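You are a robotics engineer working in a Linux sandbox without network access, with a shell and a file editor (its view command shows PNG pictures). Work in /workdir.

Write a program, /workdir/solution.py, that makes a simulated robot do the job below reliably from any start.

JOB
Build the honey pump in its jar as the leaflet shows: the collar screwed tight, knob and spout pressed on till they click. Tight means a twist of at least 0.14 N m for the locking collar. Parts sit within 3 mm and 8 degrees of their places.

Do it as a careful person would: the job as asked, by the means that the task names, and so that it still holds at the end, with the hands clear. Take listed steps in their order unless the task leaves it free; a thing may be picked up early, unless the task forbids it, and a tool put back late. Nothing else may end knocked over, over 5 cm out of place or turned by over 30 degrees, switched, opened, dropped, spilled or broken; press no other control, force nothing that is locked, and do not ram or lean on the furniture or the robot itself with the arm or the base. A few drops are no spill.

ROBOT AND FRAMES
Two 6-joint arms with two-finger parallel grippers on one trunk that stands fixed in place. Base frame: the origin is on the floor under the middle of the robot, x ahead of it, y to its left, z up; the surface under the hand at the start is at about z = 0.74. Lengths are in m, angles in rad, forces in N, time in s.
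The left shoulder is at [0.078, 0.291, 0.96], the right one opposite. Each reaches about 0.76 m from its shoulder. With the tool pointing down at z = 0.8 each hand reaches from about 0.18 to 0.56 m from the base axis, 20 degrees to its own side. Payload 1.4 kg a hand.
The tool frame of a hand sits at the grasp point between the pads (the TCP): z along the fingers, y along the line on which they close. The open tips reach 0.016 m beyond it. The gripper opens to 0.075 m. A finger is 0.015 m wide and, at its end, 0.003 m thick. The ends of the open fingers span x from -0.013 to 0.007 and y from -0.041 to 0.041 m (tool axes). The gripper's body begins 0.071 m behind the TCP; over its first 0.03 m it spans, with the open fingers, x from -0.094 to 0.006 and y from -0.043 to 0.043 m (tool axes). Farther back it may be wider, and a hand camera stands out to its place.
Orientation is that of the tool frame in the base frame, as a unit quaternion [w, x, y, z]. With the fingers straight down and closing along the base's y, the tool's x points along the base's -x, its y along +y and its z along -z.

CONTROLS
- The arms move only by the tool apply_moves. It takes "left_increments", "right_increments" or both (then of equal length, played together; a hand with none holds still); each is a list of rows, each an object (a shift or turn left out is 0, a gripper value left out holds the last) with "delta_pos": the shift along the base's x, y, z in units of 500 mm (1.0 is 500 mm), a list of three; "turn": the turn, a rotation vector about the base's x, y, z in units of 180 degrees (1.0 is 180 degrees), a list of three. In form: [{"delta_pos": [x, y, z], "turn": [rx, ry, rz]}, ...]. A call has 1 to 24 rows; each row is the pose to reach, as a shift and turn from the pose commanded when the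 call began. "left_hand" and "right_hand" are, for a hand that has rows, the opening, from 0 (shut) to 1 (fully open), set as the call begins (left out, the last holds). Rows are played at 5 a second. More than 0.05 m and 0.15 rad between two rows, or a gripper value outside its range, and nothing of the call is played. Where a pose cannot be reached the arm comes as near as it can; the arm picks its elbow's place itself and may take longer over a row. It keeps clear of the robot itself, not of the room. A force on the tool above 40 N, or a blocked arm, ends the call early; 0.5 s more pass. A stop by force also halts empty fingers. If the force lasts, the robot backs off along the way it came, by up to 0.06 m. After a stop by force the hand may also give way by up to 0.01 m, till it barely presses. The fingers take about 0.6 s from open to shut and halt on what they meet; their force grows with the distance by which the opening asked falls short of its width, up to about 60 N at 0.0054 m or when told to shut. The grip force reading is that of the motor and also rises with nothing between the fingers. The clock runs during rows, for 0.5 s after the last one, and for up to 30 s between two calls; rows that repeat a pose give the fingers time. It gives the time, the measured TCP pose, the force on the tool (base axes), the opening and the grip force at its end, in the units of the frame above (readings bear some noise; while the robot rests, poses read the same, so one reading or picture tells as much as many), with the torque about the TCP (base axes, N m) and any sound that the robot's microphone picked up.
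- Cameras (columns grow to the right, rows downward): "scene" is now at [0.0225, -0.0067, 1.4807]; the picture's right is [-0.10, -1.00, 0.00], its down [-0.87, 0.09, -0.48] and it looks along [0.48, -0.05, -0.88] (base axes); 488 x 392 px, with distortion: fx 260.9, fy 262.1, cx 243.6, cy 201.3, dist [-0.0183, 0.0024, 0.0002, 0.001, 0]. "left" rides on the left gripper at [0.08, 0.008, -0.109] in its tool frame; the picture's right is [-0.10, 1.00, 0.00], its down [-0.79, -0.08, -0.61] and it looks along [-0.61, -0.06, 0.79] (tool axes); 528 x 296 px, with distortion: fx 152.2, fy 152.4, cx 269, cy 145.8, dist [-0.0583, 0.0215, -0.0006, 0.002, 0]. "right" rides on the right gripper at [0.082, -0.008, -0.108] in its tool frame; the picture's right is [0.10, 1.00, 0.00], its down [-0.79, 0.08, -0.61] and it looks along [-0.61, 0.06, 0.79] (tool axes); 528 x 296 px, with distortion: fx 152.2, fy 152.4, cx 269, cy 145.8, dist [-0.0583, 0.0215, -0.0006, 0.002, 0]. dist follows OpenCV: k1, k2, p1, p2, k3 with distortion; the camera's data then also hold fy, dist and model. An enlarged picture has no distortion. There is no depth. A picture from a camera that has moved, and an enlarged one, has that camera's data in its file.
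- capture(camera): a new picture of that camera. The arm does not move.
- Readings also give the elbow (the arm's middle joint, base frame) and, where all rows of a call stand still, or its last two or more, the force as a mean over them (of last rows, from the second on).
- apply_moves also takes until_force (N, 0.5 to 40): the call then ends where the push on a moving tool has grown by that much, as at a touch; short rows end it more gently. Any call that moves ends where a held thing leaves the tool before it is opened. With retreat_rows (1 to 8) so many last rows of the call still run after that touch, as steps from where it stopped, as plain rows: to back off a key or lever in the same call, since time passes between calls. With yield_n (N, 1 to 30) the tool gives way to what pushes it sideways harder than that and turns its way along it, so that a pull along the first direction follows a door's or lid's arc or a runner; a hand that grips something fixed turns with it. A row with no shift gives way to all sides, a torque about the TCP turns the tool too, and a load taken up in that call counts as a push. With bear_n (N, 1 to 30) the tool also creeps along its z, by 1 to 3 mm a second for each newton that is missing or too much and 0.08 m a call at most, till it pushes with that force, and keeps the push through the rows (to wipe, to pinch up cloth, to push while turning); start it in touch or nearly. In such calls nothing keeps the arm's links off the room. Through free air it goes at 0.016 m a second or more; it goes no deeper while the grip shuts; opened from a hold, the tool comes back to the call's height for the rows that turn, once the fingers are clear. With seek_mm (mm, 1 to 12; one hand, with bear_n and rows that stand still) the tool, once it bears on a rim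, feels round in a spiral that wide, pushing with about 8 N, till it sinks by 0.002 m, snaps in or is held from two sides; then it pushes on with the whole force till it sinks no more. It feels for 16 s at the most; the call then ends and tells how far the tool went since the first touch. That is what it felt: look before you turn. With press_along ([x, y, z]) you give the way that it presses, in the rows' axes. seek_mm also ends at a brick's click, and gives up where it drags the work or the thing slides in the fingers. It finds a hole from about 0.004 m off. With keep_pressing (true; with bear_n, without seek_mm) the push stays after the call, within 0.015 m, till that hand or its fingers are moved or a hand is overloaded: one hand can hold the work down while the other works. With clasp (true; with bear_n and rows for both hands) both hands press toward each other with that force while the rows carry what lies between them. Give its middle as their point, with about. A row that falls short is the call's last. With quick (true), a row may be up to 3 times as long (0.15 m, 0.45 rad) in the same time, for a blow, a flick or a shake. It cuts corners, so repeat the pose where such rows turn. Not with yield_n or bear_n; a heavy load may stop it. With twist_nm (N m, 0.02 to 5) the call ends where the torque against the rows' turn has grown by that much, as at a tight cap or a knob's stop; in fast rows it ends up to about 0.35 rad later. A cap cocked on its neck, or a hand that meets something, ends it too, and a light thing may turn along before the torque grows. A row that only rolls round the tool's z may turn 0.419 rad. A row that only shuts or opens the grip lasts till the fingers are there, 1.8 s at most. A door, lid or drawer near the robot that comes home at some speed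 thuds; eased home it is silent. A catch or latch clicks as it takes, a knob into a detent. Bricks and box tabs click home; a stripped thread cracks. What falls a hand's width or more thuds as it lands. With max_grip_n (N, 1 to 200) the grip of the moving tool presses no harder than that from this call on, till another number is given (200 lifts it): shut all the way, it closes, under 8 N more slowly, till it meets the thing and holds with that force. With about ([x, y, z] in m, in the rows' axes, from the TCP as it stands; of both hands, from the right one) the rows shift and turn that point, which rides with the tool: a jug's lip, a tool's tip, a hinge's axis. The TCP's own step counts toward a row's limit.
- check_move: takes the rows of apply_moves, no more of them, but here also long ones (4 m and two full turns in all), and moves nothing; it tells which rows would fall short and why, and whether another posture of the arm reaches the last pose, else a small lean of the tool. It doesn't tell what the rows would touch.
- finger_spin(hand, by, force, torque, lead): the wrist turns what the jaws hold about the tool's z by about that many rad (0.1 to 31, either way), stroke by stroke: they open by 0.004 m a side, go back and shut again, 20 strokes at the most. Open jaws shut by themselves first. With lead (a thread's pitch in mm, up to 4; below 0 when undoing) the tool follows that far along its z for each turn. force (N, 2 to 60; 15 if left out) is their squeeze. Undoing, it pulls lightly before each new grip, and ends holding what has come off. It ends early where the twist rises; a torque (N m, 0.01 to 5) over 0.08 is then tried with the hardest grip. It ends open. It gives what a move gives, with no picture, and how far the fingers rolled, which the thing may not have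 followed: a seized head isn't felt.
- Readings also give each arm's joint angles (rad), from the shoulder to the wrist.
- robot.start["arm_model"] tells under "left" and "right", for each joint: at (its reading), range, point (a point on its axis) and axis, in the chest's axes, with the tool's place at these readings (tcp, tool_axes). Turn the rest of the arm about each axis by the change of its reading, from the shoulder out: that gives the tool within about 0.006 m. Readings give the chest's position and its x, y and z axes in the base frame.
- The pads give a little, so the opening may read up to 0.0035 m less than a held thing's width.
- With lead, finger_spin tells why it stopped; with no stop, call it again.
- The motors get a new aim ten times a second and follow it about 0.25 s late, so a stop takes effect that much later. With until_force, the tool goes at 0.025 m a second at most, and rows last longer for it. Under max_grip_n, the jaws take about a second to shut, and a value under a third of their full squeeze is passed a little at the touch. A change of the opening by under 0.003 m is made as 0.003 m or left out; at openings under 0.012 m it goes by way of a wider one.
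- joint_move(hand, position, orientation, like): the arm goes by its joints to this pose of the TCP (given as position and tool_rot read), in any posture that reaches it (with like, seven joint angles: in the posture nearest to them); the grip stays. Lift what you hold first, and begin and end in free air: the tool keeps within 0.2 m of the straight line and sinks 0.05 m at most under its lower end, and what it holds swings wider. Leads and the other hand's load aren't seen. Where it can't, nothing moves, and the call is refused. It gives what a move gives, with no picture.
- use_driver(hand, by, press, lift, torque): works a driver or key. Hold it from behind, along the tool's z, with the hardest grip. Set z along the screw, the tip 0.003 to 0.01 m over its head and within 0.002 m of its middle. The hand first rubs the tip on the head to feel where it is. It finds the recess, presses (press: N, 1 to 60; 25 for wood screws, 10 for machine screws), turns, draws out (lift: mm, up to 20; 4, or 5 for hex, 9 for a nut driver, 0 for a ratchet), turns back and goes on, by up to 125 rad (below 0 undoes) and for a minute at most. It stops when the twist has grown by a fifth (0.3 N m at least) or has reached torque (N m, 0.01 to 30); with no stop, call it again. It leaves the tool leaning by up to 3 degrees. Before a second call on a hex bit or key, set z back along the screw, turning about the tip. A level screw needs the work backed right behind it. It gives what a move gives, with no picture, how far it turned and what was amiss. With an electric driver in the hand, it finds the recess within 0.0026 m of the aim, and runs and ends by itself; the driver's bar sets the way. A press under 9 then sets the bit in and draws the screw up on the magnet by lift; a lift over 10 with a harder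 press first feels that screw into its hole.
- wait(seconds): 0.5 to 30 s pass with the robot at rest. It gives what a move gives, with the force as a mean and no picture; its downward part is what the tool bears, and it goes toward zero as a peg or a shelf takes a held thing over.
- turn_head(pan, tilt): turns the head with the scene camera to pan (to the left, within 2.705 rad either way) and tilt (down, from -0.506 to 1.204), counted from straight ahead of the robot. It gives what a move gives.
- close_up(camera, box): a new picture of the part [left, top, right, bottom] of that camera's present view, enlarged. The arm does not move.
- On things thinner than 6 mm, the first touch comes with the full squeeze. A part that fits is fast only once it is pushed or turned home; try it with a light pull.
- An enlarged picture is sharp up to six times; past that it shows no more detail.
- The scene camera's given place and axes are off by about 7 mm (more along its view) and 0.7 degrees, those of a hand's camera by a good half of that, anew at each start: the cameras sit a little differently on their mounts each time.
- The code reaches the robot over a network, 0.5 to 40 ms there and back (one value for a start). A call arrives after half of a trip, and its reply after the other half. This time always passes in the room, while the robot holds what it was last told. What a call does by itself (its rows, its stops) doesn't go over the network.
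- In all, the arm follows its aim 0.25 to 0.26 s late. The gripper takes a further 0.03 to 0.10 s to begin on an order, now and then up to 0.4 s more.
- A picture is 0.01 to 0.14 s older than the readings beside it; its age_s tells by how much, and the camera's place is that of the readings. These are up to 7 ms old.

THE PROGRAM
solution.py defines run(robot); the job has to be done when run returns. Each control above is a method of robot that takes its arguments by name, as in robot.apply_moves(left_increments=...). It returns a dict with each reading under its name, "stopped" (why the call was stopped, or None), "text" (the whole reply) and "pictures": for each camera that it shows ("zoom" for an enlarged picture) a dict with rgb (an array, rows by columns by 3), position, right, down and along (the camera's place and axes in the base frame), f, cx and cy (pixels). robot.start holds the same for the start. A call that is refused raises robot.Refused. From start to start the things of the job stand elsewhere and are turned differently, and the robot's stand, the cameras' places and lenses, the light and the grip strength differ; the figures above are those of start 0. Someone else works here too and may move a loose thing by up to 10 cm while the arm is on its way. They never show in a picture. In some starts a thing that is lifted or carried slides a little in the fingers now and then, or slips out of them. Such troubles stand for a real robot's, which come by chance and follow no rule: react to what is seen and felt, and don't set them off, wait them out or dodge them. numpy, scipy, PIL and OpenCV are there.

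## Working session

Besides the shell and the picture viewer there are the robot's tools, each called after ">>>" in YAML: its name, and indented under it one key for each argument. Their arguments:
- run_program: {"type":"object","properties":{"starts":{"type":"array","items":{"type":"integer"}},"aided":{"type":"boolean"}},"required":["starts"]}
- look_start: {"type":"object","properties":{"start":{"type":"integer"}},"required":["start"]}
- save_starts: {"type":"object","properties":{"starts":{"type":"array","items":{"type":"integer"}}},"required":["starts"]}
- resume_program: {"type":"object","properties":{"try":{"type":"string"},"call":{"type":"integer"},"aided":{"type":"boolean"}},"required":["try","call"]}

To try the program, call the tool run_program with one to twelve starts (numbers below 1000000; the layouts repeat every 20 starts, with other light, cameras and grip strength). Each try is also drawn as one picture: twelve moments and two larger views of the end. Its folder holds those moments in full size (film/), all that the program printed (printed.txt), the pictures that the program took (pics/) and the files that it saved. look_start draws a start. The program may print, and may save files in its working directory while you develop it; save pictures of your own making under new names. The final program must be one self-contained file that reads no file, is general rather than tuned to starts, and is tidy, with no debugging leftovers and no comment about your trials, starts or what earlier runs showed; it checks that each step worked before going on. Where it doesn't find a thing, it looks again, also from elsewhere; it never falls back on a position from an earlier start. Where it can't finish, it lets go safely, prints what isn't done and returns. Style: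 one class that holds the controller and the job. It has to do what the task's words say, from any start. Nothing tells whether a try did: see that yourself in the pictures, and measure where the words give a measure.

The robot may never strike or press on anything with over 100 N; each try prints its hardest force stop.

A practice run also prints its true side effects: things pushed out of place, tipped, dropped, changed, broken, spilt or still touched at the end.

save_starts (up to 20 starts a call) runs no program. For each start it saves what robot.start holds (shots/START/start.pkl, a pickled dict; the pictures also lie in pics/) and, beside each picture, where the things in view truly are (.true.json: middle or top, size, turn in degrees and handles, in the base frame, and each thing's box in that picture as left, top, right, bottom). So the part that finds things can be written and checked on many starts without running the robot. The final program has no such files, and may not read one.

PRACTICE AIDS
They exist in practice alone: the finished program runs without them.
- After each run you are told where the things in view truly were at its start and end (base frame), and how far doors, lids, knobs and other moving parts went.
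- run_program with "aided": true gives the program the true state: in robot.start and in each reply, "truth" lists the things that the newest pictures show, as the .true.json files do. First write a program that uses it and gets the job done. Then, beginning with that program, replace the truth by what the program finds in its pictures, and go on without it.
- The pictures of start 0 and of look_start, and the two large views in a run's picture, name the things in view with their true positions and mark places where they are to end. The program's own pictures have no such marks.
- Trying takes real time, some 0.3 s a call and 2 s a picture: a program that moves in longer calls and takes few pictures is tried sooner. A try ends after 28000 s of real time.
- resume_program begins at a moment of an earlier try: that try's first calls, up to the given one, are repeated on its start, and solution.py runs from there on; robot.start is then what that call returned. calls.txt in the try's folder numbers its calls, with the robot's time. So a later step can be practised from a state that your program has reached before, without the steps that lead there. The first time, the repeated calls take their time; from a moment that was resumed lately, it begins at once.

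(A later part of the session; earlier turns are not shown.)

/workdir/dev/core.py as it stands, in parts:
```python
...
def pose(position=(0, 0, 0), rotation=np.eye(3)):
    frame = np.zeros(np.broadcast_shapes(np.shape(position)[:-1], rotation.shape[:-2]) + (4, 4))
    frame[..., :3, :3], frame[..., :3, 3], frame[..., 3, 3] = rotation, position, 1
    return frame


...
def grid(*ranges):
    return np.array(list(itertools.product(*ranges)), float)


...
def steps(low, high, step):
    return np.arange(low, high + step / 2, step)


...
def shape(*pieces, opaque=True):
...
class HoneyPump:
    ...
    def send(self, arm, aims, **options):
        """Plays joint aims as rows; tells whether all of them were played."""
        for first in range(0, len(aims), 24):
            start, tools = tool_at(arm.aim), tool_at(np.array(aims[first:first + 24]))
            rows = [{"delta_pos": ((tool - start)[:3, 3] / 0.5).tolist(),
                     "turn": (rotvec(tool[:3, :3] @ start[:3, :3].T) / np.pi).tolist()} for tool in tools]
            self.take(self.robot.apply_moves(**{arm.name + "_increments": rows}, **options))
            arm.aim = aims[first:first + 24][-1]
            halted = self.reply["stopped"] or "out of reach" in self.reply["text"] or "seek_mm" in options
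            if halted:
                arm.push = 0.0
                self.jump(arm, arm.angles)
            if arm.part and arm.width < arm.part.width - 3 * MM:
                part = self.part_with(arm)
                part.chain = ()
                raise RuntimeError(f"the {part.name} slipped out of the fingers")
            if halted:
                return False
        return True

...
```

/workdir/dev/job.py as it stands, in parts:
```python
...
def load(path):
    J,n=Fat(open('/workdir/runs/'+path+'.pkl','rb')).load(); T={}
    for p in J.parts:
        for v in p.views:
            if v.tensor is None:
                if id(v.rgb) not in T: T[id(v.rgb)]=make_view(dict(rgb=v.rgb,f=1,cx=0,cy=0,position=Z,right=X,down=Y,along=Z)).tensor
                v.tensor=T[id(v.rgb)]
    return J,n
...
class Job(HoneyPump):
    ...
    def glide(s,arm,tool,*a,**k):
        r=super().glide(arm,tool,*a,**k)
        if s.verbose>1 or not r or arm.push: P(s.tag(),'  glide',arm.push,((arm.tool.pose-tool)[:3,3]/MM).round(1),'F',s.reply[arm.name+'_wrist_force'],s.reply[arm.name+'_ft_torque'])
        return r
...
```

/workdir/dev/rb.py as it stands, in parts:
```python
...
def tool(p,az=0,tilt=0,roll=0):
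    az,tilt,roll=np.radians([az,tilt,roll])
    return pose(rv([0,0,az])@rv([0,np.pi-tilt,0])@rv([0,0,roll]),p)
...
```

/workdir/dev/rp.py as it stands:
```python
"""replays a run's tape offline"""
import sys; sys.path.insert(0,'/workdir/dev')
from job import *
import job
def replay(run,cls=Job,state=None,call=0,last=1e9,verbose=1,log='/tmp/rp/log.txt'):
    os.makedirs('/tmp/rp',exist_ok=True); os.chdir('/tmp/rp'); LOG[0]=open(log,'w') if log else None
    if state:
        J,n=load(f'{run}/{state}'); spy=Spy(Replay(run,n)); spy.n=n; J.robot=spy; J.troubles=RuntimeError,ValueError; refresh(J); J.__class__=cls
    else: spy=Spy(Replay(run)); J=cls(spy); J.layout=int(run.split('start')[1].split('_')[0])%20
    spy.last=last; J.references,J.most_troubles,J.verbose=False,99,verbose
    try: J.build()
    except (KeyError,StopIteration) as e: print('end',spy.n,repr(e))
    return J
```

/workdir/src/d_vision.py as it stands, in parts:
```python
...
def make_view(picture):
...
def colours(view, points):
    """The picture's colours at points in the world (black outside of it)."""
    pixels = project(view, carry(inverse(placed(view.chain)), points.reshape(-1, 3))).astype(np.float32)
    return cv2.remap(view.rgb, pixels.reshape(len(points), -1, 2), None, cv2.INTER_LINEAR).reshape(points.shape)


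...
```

View /tmp/a.png

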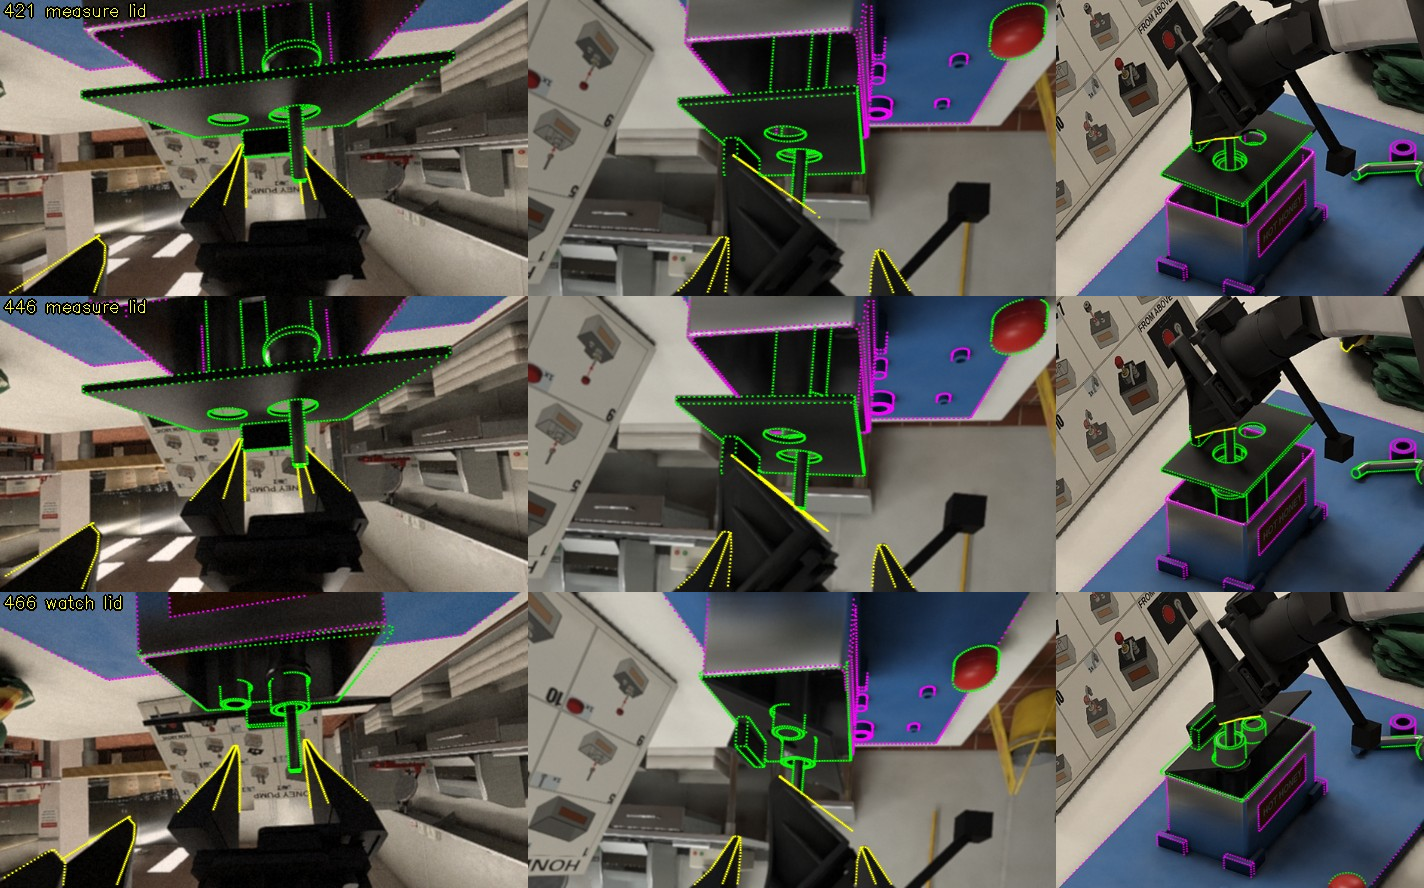

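```bash
cd /workdir && export OMP_NUM_THREADS=1 OPENBLAS_NUM_THREADS=1 && ls runs/067_start3005/*.pkl && cat > /tmp/t6.py <<'E'
import sys; sys.path.insert(0,'/workdir/dev')
from rp import *
run,state,a,b=sys.argv[1],sys.argv[2],int(sys.argv[3]),int(sys.argv[4])
class K(Job):
    def send(s,arm,aims,**o):
        r=super().send(arm,aims,**o)
        if s.robot.n>=a: print(s.robot.n,arm.name[0],traceback.extract_stack()[-3].name[:8],len(aims),'q',arm.angles.round(3),'q-want',((arm.angles-arm.wanted)*1e3).round().astype(int),'aim-want',((arm.aim-arm.wanted)*1e3).round().astype(int),'F',s.reply[arm.name+'_wrist_force'],(arm.tool.pose[:3,3]/MM).round(1))
        return r
    def shot(s,*a,**k): pass
job.save_state=lambda *a: None
J=replay(run,K,state if state!='-' else None,last=b)
E
python3 /tmp/t6.py 067_start3005 plunger 404 460
```

```text
runs/067_start3005/body.pkl
runs/067_start3005/find_parts.pkl
runs/067_start3005/first_ball.pkl
runs/067_start3005/plunger.pkl
runs/067_start3005/second_ball.pkl
runs/067_start3005/spring.pkl
runs/067_start3005/tape.pkl
405 l glide 4 q [-0.487  0.729  1.141  0.48   0.442 -0.466] q-want [ 0  1 -8  1  0 -5] aim-want [ -4   6   3 -20  11  -6] F [0.2, -0.1, 0.6] [ 28.4   8.2 206.6]
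406 l glide 6 q [-0.488  0.731  1.199  0.418  0.443 -0.466] q-want [ 3 -2  2 -8  2 -3] aim-want [ -4   6   3 -20  11  -6] F [0.5, 0.1, 0.6] [ 27.9   8.2 191.2]
413 l glide 5 q [-0.495  0.764  1.293  0.291  0.426 -0.467] q-want [ 4 -1 -5  0  2 -6] aim-want [ -4   6   3 -20  -5  -6] F [1.0, -0.6, -0.3] [ 27.2   2.2 153.5]
414 l line_up 6 q [-0.498  0.763  1.305  0.276  0.421 -0.455] q-want [  2  -1   8 -14  -3   6] aim-want [ -4   6   3 -21  11  -6] F [0.8, 0.0, -0.2] [ 26.2   0.5 151.2]
415 l line_up 6 q [-0.499  0.763  1.298  0.292  0.424 -0.46 ] q-want [ 0 -1  0  2 -1 -1] aim-want [ -4   6   3 -21  11  -6] F [0.8, 0.1, 0.0] [ 24.9   0.5 151.7]
422 l line_up 7 q [-0.499  0.797  1.195  0.404  0.416 -0.475] q-want [-6 -3 -3 -5  3  3] aim-want [ -4   6   3 -20  11  -6] F [-0.1, -0.1, 0.5] [ 26.2  -2.4 155. ]
423 l line_up 6 q [-0.497  0.801  1.191  0.411  0.418 -0.48 ] q-want [-4  1 -6  2  6 -2] aim-want [ -4   6   3 -20  11  -6] F [-0.5, -0.1, 0.6] [ 25.7  -2.2 153.5]
424 l line_up 6 q [-0.491  0.803  1.196  0.41   0.41  -0.476] q-want [ 0  2 -1  2 -3  2] aim-want [ -4   6   3 -20  11  -6] F [0.1, -1.1, -0.1] [ 25.1  -0.6 150.3]
425 l line_up 6 q [-0.49   0.804  1.197  0.409  0.413 -0.476] q-want [-1  4  0  1  0  0] aim-want [ -4   6   3 -20  11  -6] F [0.6, -0.1, -0.5] [ 25.4   0.6 149.3]
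426 l line_up 6 q [-0.489  0.801  1.21   0.398  0.41  -0.476] q-want [  0   1  13 -10  -2   0] aim-want [ -4   6   3 -20  11  -6] F [0.9, -0.2, 0.4] [ 25.    1.4 147.6]
427 l line_up 6 q [-0.489  0.798  1.196  0.41   0.411 -0.479] q-want [ 0 -3 -1  2 -2 -3] aim-want [ -4   6   3 -20  11  -6] F [0.1, 0.1, -0.2] [ 26.1   0.8 153.4]
434 l line_up 6 q [-0.488  0.799  1.186  0.418  0.409 -0.476] q-want [ 2 -4 -6  6  3  0] aim-want [ -4   6   3 -20  11  -6] F [0.9, -1.2, -0.5] [ 27.3   1.4 155.7]
435 l line_up 6 q [-0.486  0.805  1.189  0.415  0.4   -0.47 ] q-want [ 3  2 -3  3 -6  5] aim-want [ -4   6   3 -20  11  -6] F [1.1, -1.3, -0.2] [ 27.    1.5 151.3]
436 l line_up 6 q [-0.488  0.801  1.205  0.404  0.402 -0.47 ] q-want [ 1 -1 14 -9 -4  5] aim-want [ -4   6   3 -20  11  -6] F [1.2, -0.5, -0.8] [ 25.7   2.6 148.4]
437 l line_up 6 q [-0.491  0.808  1.172  0.421  0.405 -0.474] q-want [  1   5 -19   9  -1   1] aim-want [ -4   6   3 -20  11  -6] F [-0.3, -0.5, 0.2] [ 29.3   0.8 154.8]
438 l line_up 6 q [-0.493  0.804  1.204  0.405  0.41  -0.477] q-want [ 1  1 13 -7  4  0] aim-want [ -4   6   3 -20  11  -6] F [0.5, -0.6, -0.5] [ 25.2   2.3 147.3]
439 l line_up 6 q [-0.492  0.799  1.186  0.416  0.404 -0.478] q-want [ 1 -4 -5  4 -3 -1] aim-want [ -4   6   3 -20  11  -6] F [0.5, 0.1, 0.2] [ 27.   -0.1 155.5]
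440 l line_up 6 q [-0.493  0.799  1.208  0.401  0.405 -0.478] q-want [  0  -4  17 -11  -2  -1] aim-want [ -4   6   3 -20  11  -6] F [0.6, -0.2, 0.5] [ 24.9   1.1 148.8]
441 l line_up 6 q [-0.494  0.806  1.173  0.426  0.407 -0.479] q-want [  0   3 -18  14   1  -2] aim-want [ -4   6   3 -20  11  -6] F [0.2, -0.4, -0.8] [ 27.6  -0.3 155.3]
447 l line_up 6 q [-0.493  0.797  1.217  0.387  0.397 -0.457] q-want [-2  7 -2  3  5 -3] aim-want [ -4   6   3 -20  11  -6] F [-1.3, 1.1, -1.0] [ 25.2  -0.6 149.2]
448 l line_up 6 q [-0.493  0.792  1.212  0.386  0.39  -0.455] q-want [-2  2 -7  3 -2 -3] aim-want [ -4   6   3 -20  11  -6] F [0.0, -0.1, -0.4] [ 26.3  -2.5 153.7]
449 l line_up 6 q [-0.491  0.792  1.22   0.381  0.392 -0.451] q-want [-1  2  1 -3  0  2] aim-want [ -4   6   3 -20  11  -6] F [0.9, 0.3, 0.6] [ 25.4  -1.4 151.3]
450 l line_up 6 q [-0.488  0.79   1.218  0.385  0.389 -0.454] q-want [ 0  0 -1  2 -3 -1] aim-want [ -4   6   3 -20  11  -6] F [1.0, -1.2, -0.6] [ 25.5  -0.8 152.1]
451 l line_up 6 q [-0.488  0.788  1.231  0.375  0.396 -0.452] q-want [-2 -2 12 -8  4  2] aim-want [ -4   6   3 -20  11  -6] F [1.2, -2.1, 0.1] [ 24.9   0.7 150. ]
452 l line_up 6 q [-0.486  0.784  1.224  0.382  0.387 -0.45 ] q-want [ 1 -6  6 -1 -5  3] aim-want [ -4   6   3 -20  11  -6] F [-0.5, 1.0, 0.2] [ 25.1  -0.  154. ]
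453 l line_up 6 q [-0.487  0.783  1.232  0.371  0.395 -0.451] q-want [  0  -7  14 -12   3   1] aim-want [ -4   6   3 -20  11  -6] F [-0.3, -0.5, -0.1] [ 25.7   1.1 153. ]
454 l line_up 6 q [-0.487  0.787  1.212  0.386  0.392 -0.45 ] q-want [ 0 -3 -7  3  0  3] aim-want [ -4   6   3 -20  11  -6] F [0.5, 0.6, 0.9] [ 27.1  -0.1 156.1]
455 l glide 6 q [-0.486  0.795  1.239  0.337  0.393 -0.45 ] q-want [  2  -8 -14   1   1   2] aim-want [ -4   6   3 -20  11  -6] F [1.2, -0.4, 3.0] [ 29.5  -1.  148.5]
457 l put 2 q [-0.498  0.796  1.308  0.201  0.447 -0.447] q-want [ 1  4 -8  3  9 -3] aim-want [  0  -9  -8 -11   3   0] F [-2.4, 0.4, -1.6] [ 36.7  -0.8 142.3]
458 l glide 7 q [-0.489  0.803  1.271  0.282  0.407 -0.453] q-want [  1 -12  -5 -18  14   1] aim-want [  4   6 -19   0  -5  -6] F [-1.3, 0.0, 1.5] [ 31.1  -1.3 139.3]
459 l set_fing 1 q [-0.489  0.81   1.272  0.3    0.397 -0.458] q-want [ 1 -4 -5  0  4 -4] aim-want [  4  13 -14  11  -8  -6] F [-0.5, 0.1, 1.1] [ 27.2  -1.  132.3]
end 460 KeyError('last call')
```

```bash
cd /workdir && for r in runs/05[89]_* runs/06[037]_*; do t=$(grep -h "Trouble\|Not done" $r/printed.txt | sed 's/Trouble: the //; s/ out of the fingers//' | cut -c1-40 | uniq -c | sed 's/^ *1 //; s/^ *//' | tr '\n' '|'); echo "${r#runs/} $(grep -c 'is built' $r/printed.txt) $t"; done; echo; grep -h "first touch" runs/05[89]_*/log.txt runs/06[07]_*/log.txt -A2 | grep -E "first touch|in, offset" | cut -c1-110 | sed 's/!! ..the//; s/tool went since the//'
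```

```text
058_start22 0 2 body slipped.|lid was not where it had been.|
058_start26 0 fingers missed the part.|collar was not where it had been.|
058_start37 0 right hand has met something.|3 Trouble: no hand can get at the collar.|
058_start42 0 
058_start46 0 collar was not where it had been.|
058_start57 0 
058_start86 0 
058_start97 0 body slipped.|body was not where it had been.|
059_start103 1 
059_start104 1 first ball was not found.|Trouble: no hand can get at the first ba|collar slipped.|
059_start105 0 body did not go in.|3 left arm did not get through.|5 Trouble: no hand can get at the spring.|
059_start111 1 lid slipped.|
059_start113 1 
059_start115 1 
059_start118 1 spring was not where it had been.|
059_start119 1 
060_start100 1 
060_start101 1 collar slipped.|
060_start122 1 3 left hand has met something.|spring slipped.|spout slipped.|
060_start124 1 
060_start125 1 fingers missed the part.|spout has not clicked.|
060_start126 1 
060_start133 1 right hand has met something.|
060_start137 0 3 knob has not clicked.|knob is not home.|4 knob was not found.|Not done: fit the knob, fit the spout|
063_start1000 0 8 board with the jar was not found.|Not done: find the kit, find the parts, |
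063_start1001 1 
063_start1002 1 ring was not where it had been.|
063_start1003 1 body slipped.|right hand has met something.|
063_start1004 1 
063_start1005 1 
063_start1006 1 
063_start1007 1 
063_start1008 1 
063_start1009 1 
063_start1010 1 
063_start1011 1 
067_start1000 0 plunger slipped.|2 fingers missed the part.|2 plunger was not found.|fingers missed the part.|2 plunger was not found.|Not done: fit the plunger, fit the lid, |
067_start1002 1 spring is not home.|spring was not found.|
067_start1003 1 left hand has met something.|spout slipped.|
067_start3005 0 lid is not home.|
067_start3006 1 
067_start3034 1 spring slipped.|
067_start43 1 
067_start46 1 2 spring was not where it had been.|

[82]  left  first touch: [0.0009, 0.0007, 0.0001]'] 
[84]   in, offset [ 7.  -2.5 -7.3] helpers 1
[91]  left  first touch: [-0.001, 0.0008, -0.0072]', 'stopped in row 2 (left hand):
[93]   in, offset [ 5.3 -1.8 -7.8] helpers 1
[396]  right  first touch: [-0.0037, 0.0016, -0.0215]', 'stopped in row 2 (right ha
[398]   in, offset [ -0.2   1.3 -24.7] helpers 1
[787]  right  first touch: [-0.0012, -0.0015, -0.0113]', 'stopped in row 2 (right h
[789]   in, offset [  2.   -0.6 -12.8] helpers 1
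[792]  right  first touch: [-0.0023, -0.0008, -0.0156]', 'stopped in row 2 (right h
[794]   in, offset [  1.4   0.9 -15.7] helpers 1
[75]  left  first touch: [-0.0005, -0.0002, -0.0009]'] 
[91]  left  first touch: [0.0015, 0.0, -0.0019]'] 
[103]  left  first touch: [0.0019, -0.0006, -0.0023]'] 
[118]  left  first touch: [-0.0026, 0.0003, 0.0]'] 
[456]  right  first touch: [-0.0032, -0.0025, -0.0002]'] 
[837]  right  first touch: [-0.0043, 0.0004, -0.0138]', 'stopped in row 2 (right ha
[839]   in, offset [  0.8  -0.4 -13.4] helpers 1
[439]  right  first touch: [-0.0085, 0.0001, -0.0254]', 'stopped in row 2 (right ha
[441]   in, offset [  2.    1.3 -12.6] helpers 1
[842]  right  first touch: [-0.0006, -0.0003, -0.0113]', 'stopped in row 2 (right h
[844]   in, offset [ -0.7   0.9 -13.5] helpers 1
[82]  left  first touch: [0.0005, -0.0012, -0.0075]', 'stopped in row 2 (left hand)
[84]   in, offset [  2.8  -1.  -10.6] helpers 1
[943]  right  first touch: [-0.0007, -0.0001, 0.0]'] 
[945]   in, offset [  1.7   0.2 -13.7] helpers 1
[807]  right  first touch: [-0.0019, -0.001, -0.0003]'] 
[809]   in, offset [  0.2   0.3 -13.4] helpers 1
[789]  right  first touch: [0.0002, -0.0013, -0.0118]', 'stopped in row 2 (right ha
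[791]   in, offset [  1.4   0.4 -13.2] helpers 1
[477]  right  first touch: [0.0034, 0.0004, -0.003]'] 
[367]  left  first touch: [-0.0112, 0.0013, -0.0034]'] 
[594]  left  first touch: [-0.0065, 0.0002, -0.0312]', 'stopped in row 2 (left hand
[596]   in, offset [  0.3   1.6 -32. ] helpers 1
[1208]  right  first touch: [0.0002, 0.0002, -0.0115]', 'stopped in row 2 (right ha
[1210]   in, offset [  2.1  -0.5 -14.2] helpers 1
[248]  right  first touch: [0.0032, 0.0011, -0.0004]'] 
[250]   in, offset [  1.4   1.1 -29.7] helpers 1
[325]  left  first touch: [-0.0026, -0.0001, -0.0298]', 'stopped in row 2 (left han
[327]   in, offset [  1.   -1.4 -32.2] helpers 1
[512]  right  first touch: [-0.0028, 0.0008, -0.0265]', 'stopped in row 2 (right ha
[514]   in, offset [  1.1   1.  -22.2] helpers 1
[790]  right  first touch: [0.0001, -0.0021, -0.0405]', 'stopped in row 2 (right ha
[792]   in, offset [  3.1   1.5 -24.6] helpers 1
[555]  right  first touch: [0.0042, 0.003, -0.0006]'] 
[783]  right  first touch: [-0.0029, -0.0005, -0.0152]', 'stopped in row 2 (right h
[785]   in, offset [  0.4  -0.1 -16.2] helpers 1
[89]  left  first touch: [0.0006, 0.0002, -0.0002]'] 
[91]   in, offset [  2.   -5.1 -10.5] helpers 1
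[964]  right  first touch: [-0.0001, -0.0007, -0.0102]', 'stopped in row 2 (right h
[966]   in, offset [  0.3  -0.1 -12.1] helpers 1
[456]  left  first touch: [0.006, -0.0002, -0.0064]'] 
[458]   in, offset [ 6.2 -1.7 -9.1] helpers 1
[343]  left  first touch: [-0.009, 0.0017, -0.0314]', 'stopped in row 2 (left hand)
[345]   in, offset [  1.2  -1.2 -32.3] helpers 1
[832]  right  first touch: [0.0003, -0.0014, -0.0121]', 'stopped in row 2 (right ha
[834]   in, offset [  1.3  -0.8 -14.6] helpers 1
[376]  right  first touch: [-0.0054, 0.0006, -0.0311]', 'stopped in row 2 (right ha
[378]   in, offset [  0.8   1.  -30. ] helpers 1
[535]  right  first touch: [-0.003, -0.002, -0.0014]'] 
[693]  right  first touch: [0.0009, 0.0018, -0.0026]'] 
[1082]  right  first touch: [-0.0009, -0.0021, -0.0134]', 'stopped in row 2 (right 
[1084]   in, offset [  0.1  -1.  -14.3] helpers 1
```

```bash
cd /workdir && ./lg 067_start1000 300 456 200 | grep -v "scene agree"
```

```text
[303] measure plunger slip [0.1 -0.3 -1.5 -0.1 -1.3 0.1] at [-9.1 183.6 44.5] [-0.5 -0.3] agree [0.76 0.89]
[307] put plunger left tilt 37 head -45 35.0 cost 0.8
[308] !! ['heard: thud', 'stopped in row 7 (left hand): the held thing left the tool; the commanded pose is now the measured one'] 
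[309] TROUBLE install_plunger RuntimeError('the plunger slipped out of the fingers') send < drive < follow < travel < put < install
[336] survey 8 plun 0.19 461.9/95 | lid 0.71 0.6/0 | coll 0.30 2.1/1 | ring 1.62 0.8/0 | knob 1.12 0.7/0 | spou 0.43 3.2/-2
[340] confirm plunger right 0.08 agree 0.36 462.2/95 [-0.7 0.6 0.1 0.6 -0.1 113.4]
[340] plan plunger right [14.21 6.91] w 9.7 tilt 26 head 49 SKEW14 at [207.4 -183.7 -1.7] [-0.03 -1. -0.09] 16s
[346] look right LOCK 0.29 tilt 27 head 48 moved [0. 0. 0. 0. 0. 0.] sd 1.4 0.27 kit 0.15 0.06 n 29 [-0.1 1.27 0.66 0.88 0.34 1.79]
[346] confirm plunger right -0.04 agree 0.23 464.1/102 [-0.3 7. 1.6 6.6 1.4 -0.]
[354] line_up 6 [3.8 1.3 12.9] -> [-0.4 -0.6 0.8]
[357] grasp 9.7 -> [0. 28.8] 0N
[357] TROUBLE install_plunger RuntimeError('the fingers missed the part') grasp < pick < bring < install
[366] confirm plunger right -0.19 agree 0.00 GONE
[389] survey 9 plun 0.23 474.1/97 | lid 0.83 0.4/0 | coll 0.31 2.0/1 | ring 1.66 0.8/0 | knob 0.98 0.7/0 | spou 0.47 3.0/-1
[393] confirm plunger right -0.00 agree 0.24 GONE
[420] survey 18 plun 0.44 475.1/95 | lid 1.63 0.2/0 | coll 0.37 2.1/1 | ring 1.80 0.8/0 | knob 3.67 0.8/0 | spou 0.49 3.0/-1
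[424] confirm plunger right 0.01 agree 0.31 475.2/95 [-0. -0.5 0. -0.3 0. 0.]
[424] plan plunger right [26.73 7.92] w 9.7 tilt 34 head 7 at [230.6 -185.3 -1.7] [-0.01 -1. -0.09] 16s
[424] plan_drag None 0s
[430] look right LOCK 0.14 tilt 34 head 8 moved [0.2 -0. -0.1 0. -0. -0.] sd 1.3 0.26 kit 0.05 0.00 n 16 [0. 0.96 1.34 0.2 0.05 1.64]
[430] confirm plunger right 0.08 agree 0.26 475.3/95 [-0. -0.4 -0. -0.3 0. 0.]
[440] line_up 8 [6.1 -1.1 11.9] -> [1. 0.5 2.]
[443] grasp 9.7 -> [0. 23.8] 0N
[443] TROUBLE install_plunger RuntimeError('the fingers missed the part') grasp < pick < bring < install
[454] confirm plunger right -0.12 agree 0.07 GONE
```

```bash
cd /workdir && python3 - <<'E'
import cv2,numpy as np,glob
R='/workdir/runs/067_start1000/'
ims=[cv2.imread(R+f's/{n:04d}.jpg') for n in (340,346,424,430)]
ims=[cv2.resize(i,(528,296)) for i in ims]
s=cv2.imread(R+'survey336.png'); print(s.shape)
s=cv2.resize(s,(1584,int(s.shape[0]*1584/s.shape[1])))
cv2.imwrite('/tmp/a.png',np.vstack([s,np.hstack(ims[:3])]))
E
ls runs/067_start1000/pics | awk -F_ '$1>=300 && $1<=312'
```

```text
(784, 2112, 3)
300_zoom.json
300_zoom.png
310_right.json
310_right.png
311_zoom.json
311_zoom.png
312_zoom.json
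312_zoom.png
```

View /tmp/a.png

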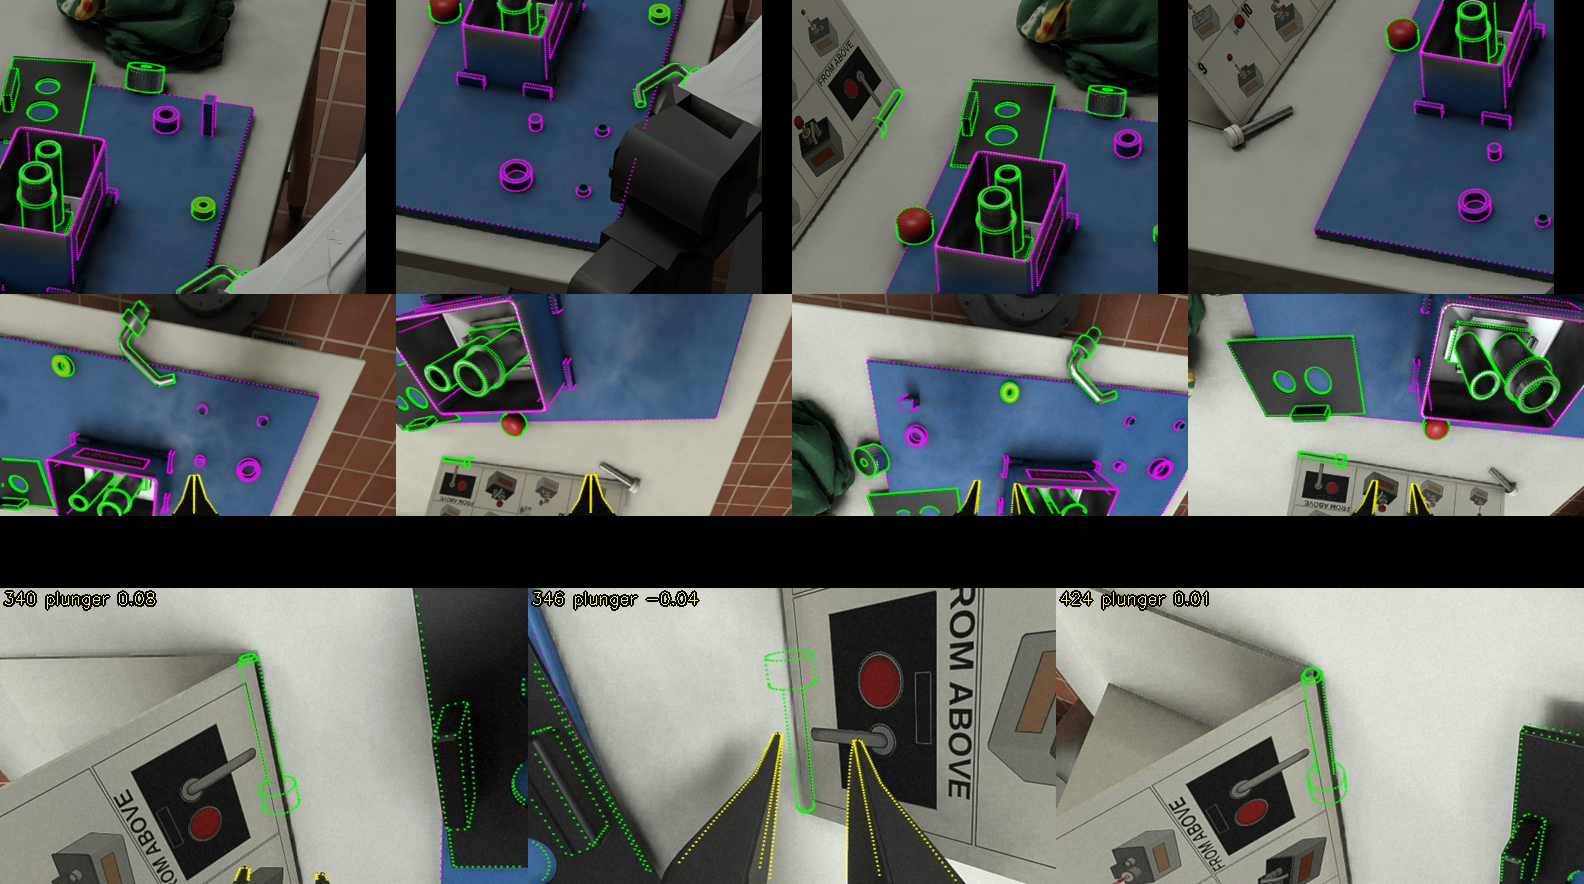

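```bash
cd /workdir && export OMP_NUM_THREADS=1 OPENBLAS_NUM_THREADS=1 && cat > /tmp/leaf.py <<'E'
import sys; sys.path.insert(0,'/workdir/dev')
from job import *
cases=pickle.load(open('/tmp/gcases.pkl','rb')); out=[]
for L in range(20):
    name,pic,ref,a=max([c for c in cases if c[0].isdigit() and int(c[0])%20==L],key=lambda c:c[3])
    v=make_view(pic); xs,ys=steps(.42,-.06,-.0025),steps(.42,-.5,-.0025)
    im=colours(v,grid(xs,ys,[-.014]).reshape(len(xs),len(ys),3)+ref)[:,:,::-1].copy()
    px=lambda x,y:(int((420-y)/2.5),int((420-x)/2.5))
    cv2.rectangle(im,px(185,-170),px(400,215),(0,0,255),1); cv2.rectangle(im,px(110,-270),px(-170,270),(255,0,255),1)
    cv2.putText(im,name,(3,16),0,.55,(0,255,255),2); out.append(im)
cv2.imwrite('/tmp/a.png',np.vstack([np.hstack(out[k:k+4]) for k in range(0,20,4)]))
E
python3 /tmp/leaf.py
```

```text
(no output)
```

View /tmp/a.png

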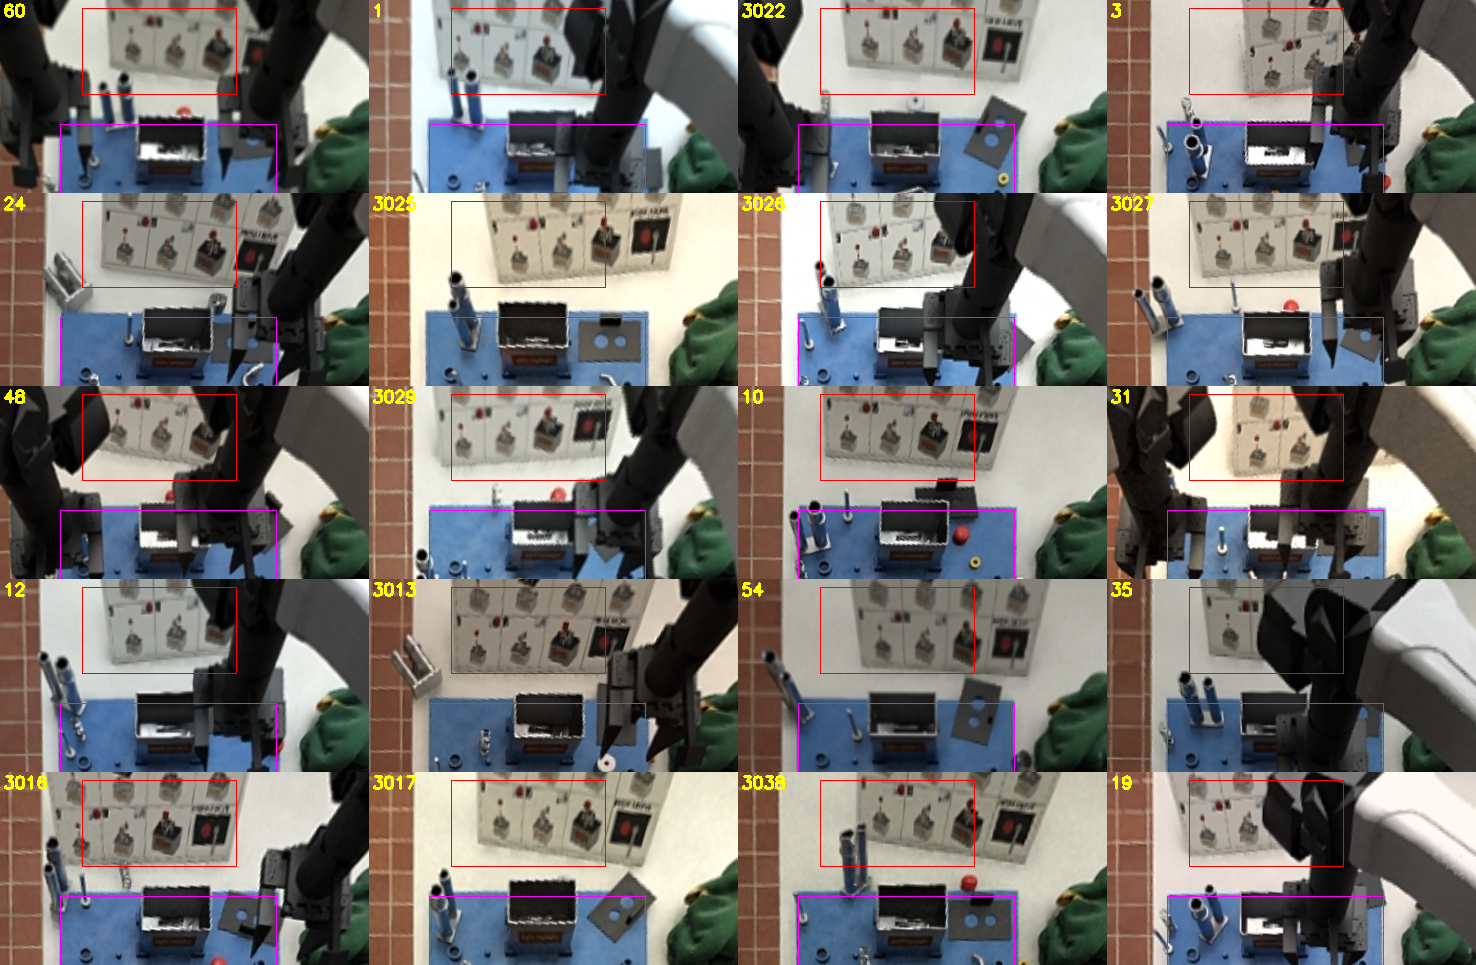

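```bash
cd /workdir && ./lg 067_start1003 425 450 190 | grep -v "scene agree"; echo ...; ./lg 067_start1003 800 866 190 | grep -v "scene agree"; echo; echo == 1002; ./lg 067_start1002 195 400 170 | grep -v "scene agree" | cut -c1-150
```

```text
[430] confirm collar right 0.35 agree 0.71 0.8/1 [0.7 -0.3 1.4 -1.3 1.2 96.2]
[430] plan collar left [10. 5.32] w 42.3 tilt 51 head -129 SKEW14 at [-182.3 -175.4 -4.8] [-0.42 0.01 0.91] 11s
[432] route left 0.022 False 5.1s [0.8 0.05 1.54 1.39 0.01 -0.01] [-1.16 1.03 1.06 0.45 -0.72 1.07] [30. 6.]
[432] route left 0.008 True 1.2s [0.8 0.05 1.54 1.39 0.01 -0.01] [-1.16 1.03 1.06 0.45 -0.72 1.07] [30. 6.]
[439] confirm collar left 0.37 agree 0.76 0.8/1 [0. -0.2 0.1 -0.6 -0.1 -0.1]
[441] !! ["left hand out of reach, approached as far as the arm can: row 1 (row 1: the arm would meet the robot's body; short by 0.003 m and 0.0 rad)"] [array([-1.17, 1.06, 1.08, 0.4 , -0.71
[442] glide 0.0 [-0.8 0.4 23.5] F [-1.1, 1.3, -0.2] [-0.01, -0.01, -0.01]
[443] !! ["left hand out of reach, approached as far as the arm can: row 4 (row 4: the arm would meet the robot's body; short by 0.011 m and 0.017 rad)"] [array([-1.17, 1.08, 1.09, 0.37, -0.
[445] !! ["left hand out of reach, approached as far as the arm can: row 4 (row 4: the arm would meet the robot's body; short by 0.012 m and 0.017 rad)"] [array([-1.17, 1.08, 1.09, 0.37, -0.
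[447] !! ["left hand out of reach, approached as far as the arm can: row 4 (row 4: the arm would meet the robot's body; short by 0.009 m and 0.017 rad)"] [array([-1.17, 1.08, 1.1 , 0.35, -0.
[448] line_up 6 [-0.8 0.4 23.5] -> [-0.3 -1.4 13.1]
[448] TROUBLE install_collar RuntimeError('the left hand has met something') line_up < close_in < pick < bring < install
[449] !! ["left hand out of reach, approached as far as the arm can: row 1 (row 1: the arm would meet the robot's body; short by 0.005 m and 0.0 rad)"] [array([-1.17, 1.07, 1.1 , 0.36, -0.71
...
[800] watch knob 0.61 [-0. 20.2 158.7] [-0.02 -0.02 1.] [0.52 0.69 0.62]
[800] DONE install_knob t=1096
[810] confirm spout right 0.19 agree 0.63 1.8/0 [0.9 0.3 -1. -0. 0. 0.]
[810] plan spout right [25.32 7.74] w 25.0 tilt 14 head 153 at [-203.2 -241.9 1.6] [-32.2 -126.7 97.] 7s
[810] plan_drag None 0s
[815] confirm spout right 0.14 agree 0.57 1.6/0 [-0.2 0. -0.1 0. 0. 0.]
[823] !! ['stopped in row 6 (right hand): the force on the tool passed its limit at 42 N (the readings are from after the stop); the commanded pose is now the measured one'] 
[826] line_up 9 [-0. 0. 5.6] -> [2.7 -0.6 6.2]
[827] !! ['stopped in row 1 (right hand): the force on the tool passed its limit at 40 N (the readings are from after the stop); the commanded pose is now the measured one'] 
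[830] grasp 25.0 -> [35.3 26.2 23.6] 59N
[835] measure spout slip [1.4 0.2 0.8 1.2 1.4 -2.1] at [-202.1 -242.9 48.1] [-24.5 -49.8] agree [0.7 0.58]
[840] set_down True [61. -195.7 17.9] [-94.1 -54.3 41.6] (np.float64(inf),)
[845] confirm spout right 0.23 agree 0.46 215.3/0 [0.8 2.1 1.4 -0.1 2.4 0.7]
[845] plan spout right [6.59 1.23] w 25.0 tilt 45 head -33 at [60.8 -194.6 15.6] [-95.1 -52.1 39.9] 7s
[850] confirm spout right 0.27 agree 0.55 215.8/0 [0.1 0. -0.1 0. -1. -0.3]
[854] grasp 25.0 -> [24.3 23.6] 55N
[859] measure spout slip [-0.5 -0.4 -0.7 -0.7 -2.7 -1.6] at [59.1 -193. 60.9] [-47.6 27.] agree [0.63 0.82]
[863] put spout right tilt 62 head 89 17.0 cost 9.9
[864] !! ['stopped in row 16 (right hand): the held thing left the tool; the commanded pose is now the measured one'] 
[865] TROUBLE install_spout RuntimeError('the spout slipped out of the fingers') send < drive < follow < travel < put < install

== 1002
[196] line_up 2 [1.4 -0.3 4.9] -> [0.8 0.1 0.5]
[198] grasp 22.0 -> [22. 21.3] 15N
[203] measure spring slip [1.9 -0.3 -2.2 0.4 10.3 0.7] at [109.9 195.8 33.9] [56.1 -2.] agree [0.7 0.57]
[207] put spring left tilt 42 head -91 22.0 cost 4.1
[216] measure spring slip [1.3 -0.2 -1.9 -1.6 -11. 0.6] at [-1.5 23.3 189.2] [-1.2 11.4] agree [0.56 0.55 0.52] host [0.2 0.5 4.3] [-0. -0. 0.7]
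[220] line_up 3 [-1.1 -2.8 -0.8] -> [0.2 -0.2 1.9]
[226] measure spring slip [-2. -0.1 0.2 -0.6 1.7 -0.1] at [0.4 22.1 177.3] [-0. -1.9] agree [0.53 0.42 0.49] host [0. 0.5 4.3] [-0.1 -0. 0.5]
[228] in, offset [1. 0. -19.1] helpers 1
[235] peer spring False n 73 spot 55 rim 149 ratio 0.37
[235] TROUBLE install_spring RuntimeError('the spring is not home') leave < install
[245] peer spring False n 73 spot 62 rim 158 ratio 0.39
[269] survey 8 spri -1.00 False | plun 0.53 1.5/0 | lid 0.93 1.0/0 | coll 0.50 0.9/0 | ring 1.38 1.1/0 | knob 1.53 0.8/-7 | spou 0.77 2.4/0
[295] survey 16 spri -1.00 False | plun 0.51 1.5/0 | lid 1.54 0.8/0 | coll 1.51 0.6/0 | ring 1.43 1.1/0 | knob 1.51 0.7/-8 | spou 0.69 2.3/0
[317] survey 24 spri -1.00 False | plun 0.69 1.6/0 | lid 2.53 1.0/0 | coll 1.52 0.6/0 | ring 2.41 1.1/0 | knob 2.70 1.2/-8 | spou 1.15 2.3/0
[339] survey 32 spri -1.00 False | plun 1.06 1.3/0 | lid 2.58 0.8/0 | coll 1.77 0.3/0 | ring 3.03 1.0/0 | knob 3.67 0.8/-8 | spou 1.69 2.3/0
[361] survey 40 spri -0.37 False | plun 1.32 1.4/0 | lid 3.26 0.9/0 | coll 2.09 0.4/0 | ring 5.06 1.0/0 | knob 4.93 0.7/-8 | spou 2.22 2.3/0
[361] TROUBLE install_spring RuntimeError('the spring was not found') locate < bring < install
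[370] peer spring True n 73 spot 16 rim 148 ratio 0.11
[370] DONE install_spring t=525
[378] confirm plunger left 0.35 agree 0.85 1.2/0 [0.1 0.2 0. 0. -0. -134.1]
[378] plan plunger left [1.59 0.72] w 9.7 tilt 45 head 37 at [-163. 250.4 0.] [-0. 0. 1.] 0s
[383] confirm plunger left 0.22 agree 0.60 1.2/0 [-0. 0. 0. 0. -0. -0.]
[388] line_up 3 [-2.1 1.1 -2.1] -> [-0.5 0.2 -0.1]
[390] grasp 9.7 -> [9.1 8.8] 60N
[395] measure plunger slip [-0.4 0.1 0.3 0.2 -1.6 -0.2] at [-163.9 250.7 44.6] [-1.2 -0.5] agree [0.73 0.81]
[399] put plunger left tilt 43 head -29 35.0 cost 0.8
```

```bash
cd /workdir && export OMP_NUM_THREADS=1 OPENBLAS_NUM_THREADS=1 && python3 - <<'E'
import cv2,numpy as np,glob
R='/workdir/runs/067_start1002/'
ims=[cv2.imread(R+f's/{n:04d}.jpg')[:,:528] for n in (235,245,370)]
R='/workdir/runs/067_start1003/'
P=sorted(glob.glob(R+'pics/8[12]*.png')); print([p.split('/')[-1] for p in P])
b=[cv2.imread(R+f's/{n:04d}.jpg')[:,:528] for n in (810,815)]+[cv2.resize(cv2.imread(sorted(glob.glob(R+'pics/81[45]*.png'))[0]),(528,296)) if glob.glob(R+'pics/81[45]*.png') else ims[0]*0]
cv2.imwrite('/tmp/a.png',np.vstack([np.hstack(ims),np.hstack(b)]))
E
grep -h " peer " runs/05[89]_*/log.txt runs/06[07]_*/log.txt | awk '{print $3, $NF}' | sort | awk '{a[$1]=a[$1]" "$2} END{for(k in a) print k":"a[k]}'; python3 /tmp/t6.py 067_start1003 knob 812 830 | cut -c1-200
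```

```text
['810_zoom.png', '816_right.png', '817_zoom.png', '818_left.png', '819_zoom.png', '820_zoom.png']
first: 0.11 0.11 0.11 0.12 0.12 0.12 0.12 0.12 0.12 0.13 0.13 0.13 0.14 0.14 0.14 0.15 0.15 0.15 0.16 0.17 0.18 0.18 0.18 0.19
second: 0.07 0.08 0.08 0.09 0.09 0.09 0.09 0.10 0.11 0.11 0.11 0.11 0.11 0.11 0.12 0.12 0.12 0.12 0.12 0.12 0.13 0.14 0.14 0.14
spring: 0.05 0.06 0.06 0.07 0.07 0.08 0.08 0.08 0.09 0.09 0.09 0.10 0.10 0.10 0.11 0.11 0.11 0.12 0.12 0.12 0.13 0.13 0.14 0.37 0.39
812 r follow 8 q [-0.085  0.165  2.436  0.809  0.097 -1.289] q-want [-10 -11  -6   6   5  -6] aim-want [  4 -17   8  -9  -8  -6] F [2.4, -0.1, -0.1] [-193.  -258.4   56.3]
816 r glide 5 q [-0.072  0.24   2.477  0.715  0.094 -1.278] q-want [-6 14 -4  2  2 -4] aim-want [ 4 13  8 -9 -8  6] F [1.1, 0.5, 0.3] [-200.3 -255.5   34.5]
817 r glide 7 q [-0.054  0.29   2.528  0.602  0.098 -1.262] q-want [ -1 -23  -5  29   3  -2] aim-want [ 4 13  8 -9  8  6] F [-1.7, -3.3, 15.1] [-205.1 -251.8   15.7]
818 r line_up 6 q [-0.056  0.295  2.522  0.606  0.098 -1.264] q-want [ -3 -19 -11  33   1  -4] aim-want [ 4 13  8 -9  8  6] F [-3.9, -3.6, 24.5] [-204.3 -251.9   15.7]
819 r line_up 6 q [-0.055  0.302  2.522  0.605  0.098 -1.261] q-want [  0 -11 -10  32   1   0] aim-want [ 4 13  8 -9  8  6] F [-3.7, -3.0, 27.3] [-205.8 -251.8   14.5]
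820 r line_up 6 q [-0.055  0.305  2.524  0.603  0.096 -1.264] q-want [-1 -9 -9 30  0 -4] aim-want [ 4 13  8 -9  8  6] F [-5.2, -4.3, 31.5] [-206.3 -252.    14. ]
821 r line_up 6 q [-0.055  0.304  2.525  0.601  0.098 -1.262] q-want [-2 -9 -8 28  1  0] aim-want [ 4 13  8 -9  8  6] F [-5.1, -4.6, 33.8] [-206.2 -251.8   13.8]
822 r line_up 6 q [-0.056  0.3    2.535  0.594  0.098 -1.265] q-want [ -2 -13   2  20   2  -5] aim-want [ 4 13  8 -9  8  6] F [-4.8, -4.1, 38.2] [-208.1 -251.6   13.1]
824 r line_up 6 q [-0.06   0.29   2.527  0.622  0.1   -1.269] q-want [-2  0  0 -4  0 -2] aim-want [ 0 -2 -3  1  0  0] F [-0.4, -0.3, -0.6] [-209.1 -251.7   16.9]
825 r line_up 6 q [-0.058  0.285  2.523  0.602  0.098 -1.261] q-want [ -1 -28 -10  29   1   1] aim-want [ 4 13  8 -9  8  6] F [-1.0, -1.4, 13.7] [-202.1 -252.3   16.7]
826 r line_up 6 q [-0.056  0.288  2.523  0.601  0.097 -1.259] q-want [ -2 -26 -10  28   0   1] aim-want [ 4 13  8 -9  8  6] F [-2.8, -3.9, 22.2] [-202.4 -252.4   16.3]
828 r set_fing 1 q [-0.062  0.291  2.523  0.608  0.096 -1.262] q-want [-2  0  0  0  0  0] aim-want [ 0 -2 -3  1  0  0] F [0.3, 0.5, -0.7] [-204.7 -252.6   16.3]
829 r set_fing 1 q [-0.055  0.291  2.527  0.606  0.098 -1.255] q-want [ 5  1  3 -2  2  6] aim-want [ 4 13  8 -9  8  6] F [0.9, -1.0, 0.4] [-206.  -251.8   15.9]
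end 830 KeyError('last call')
```

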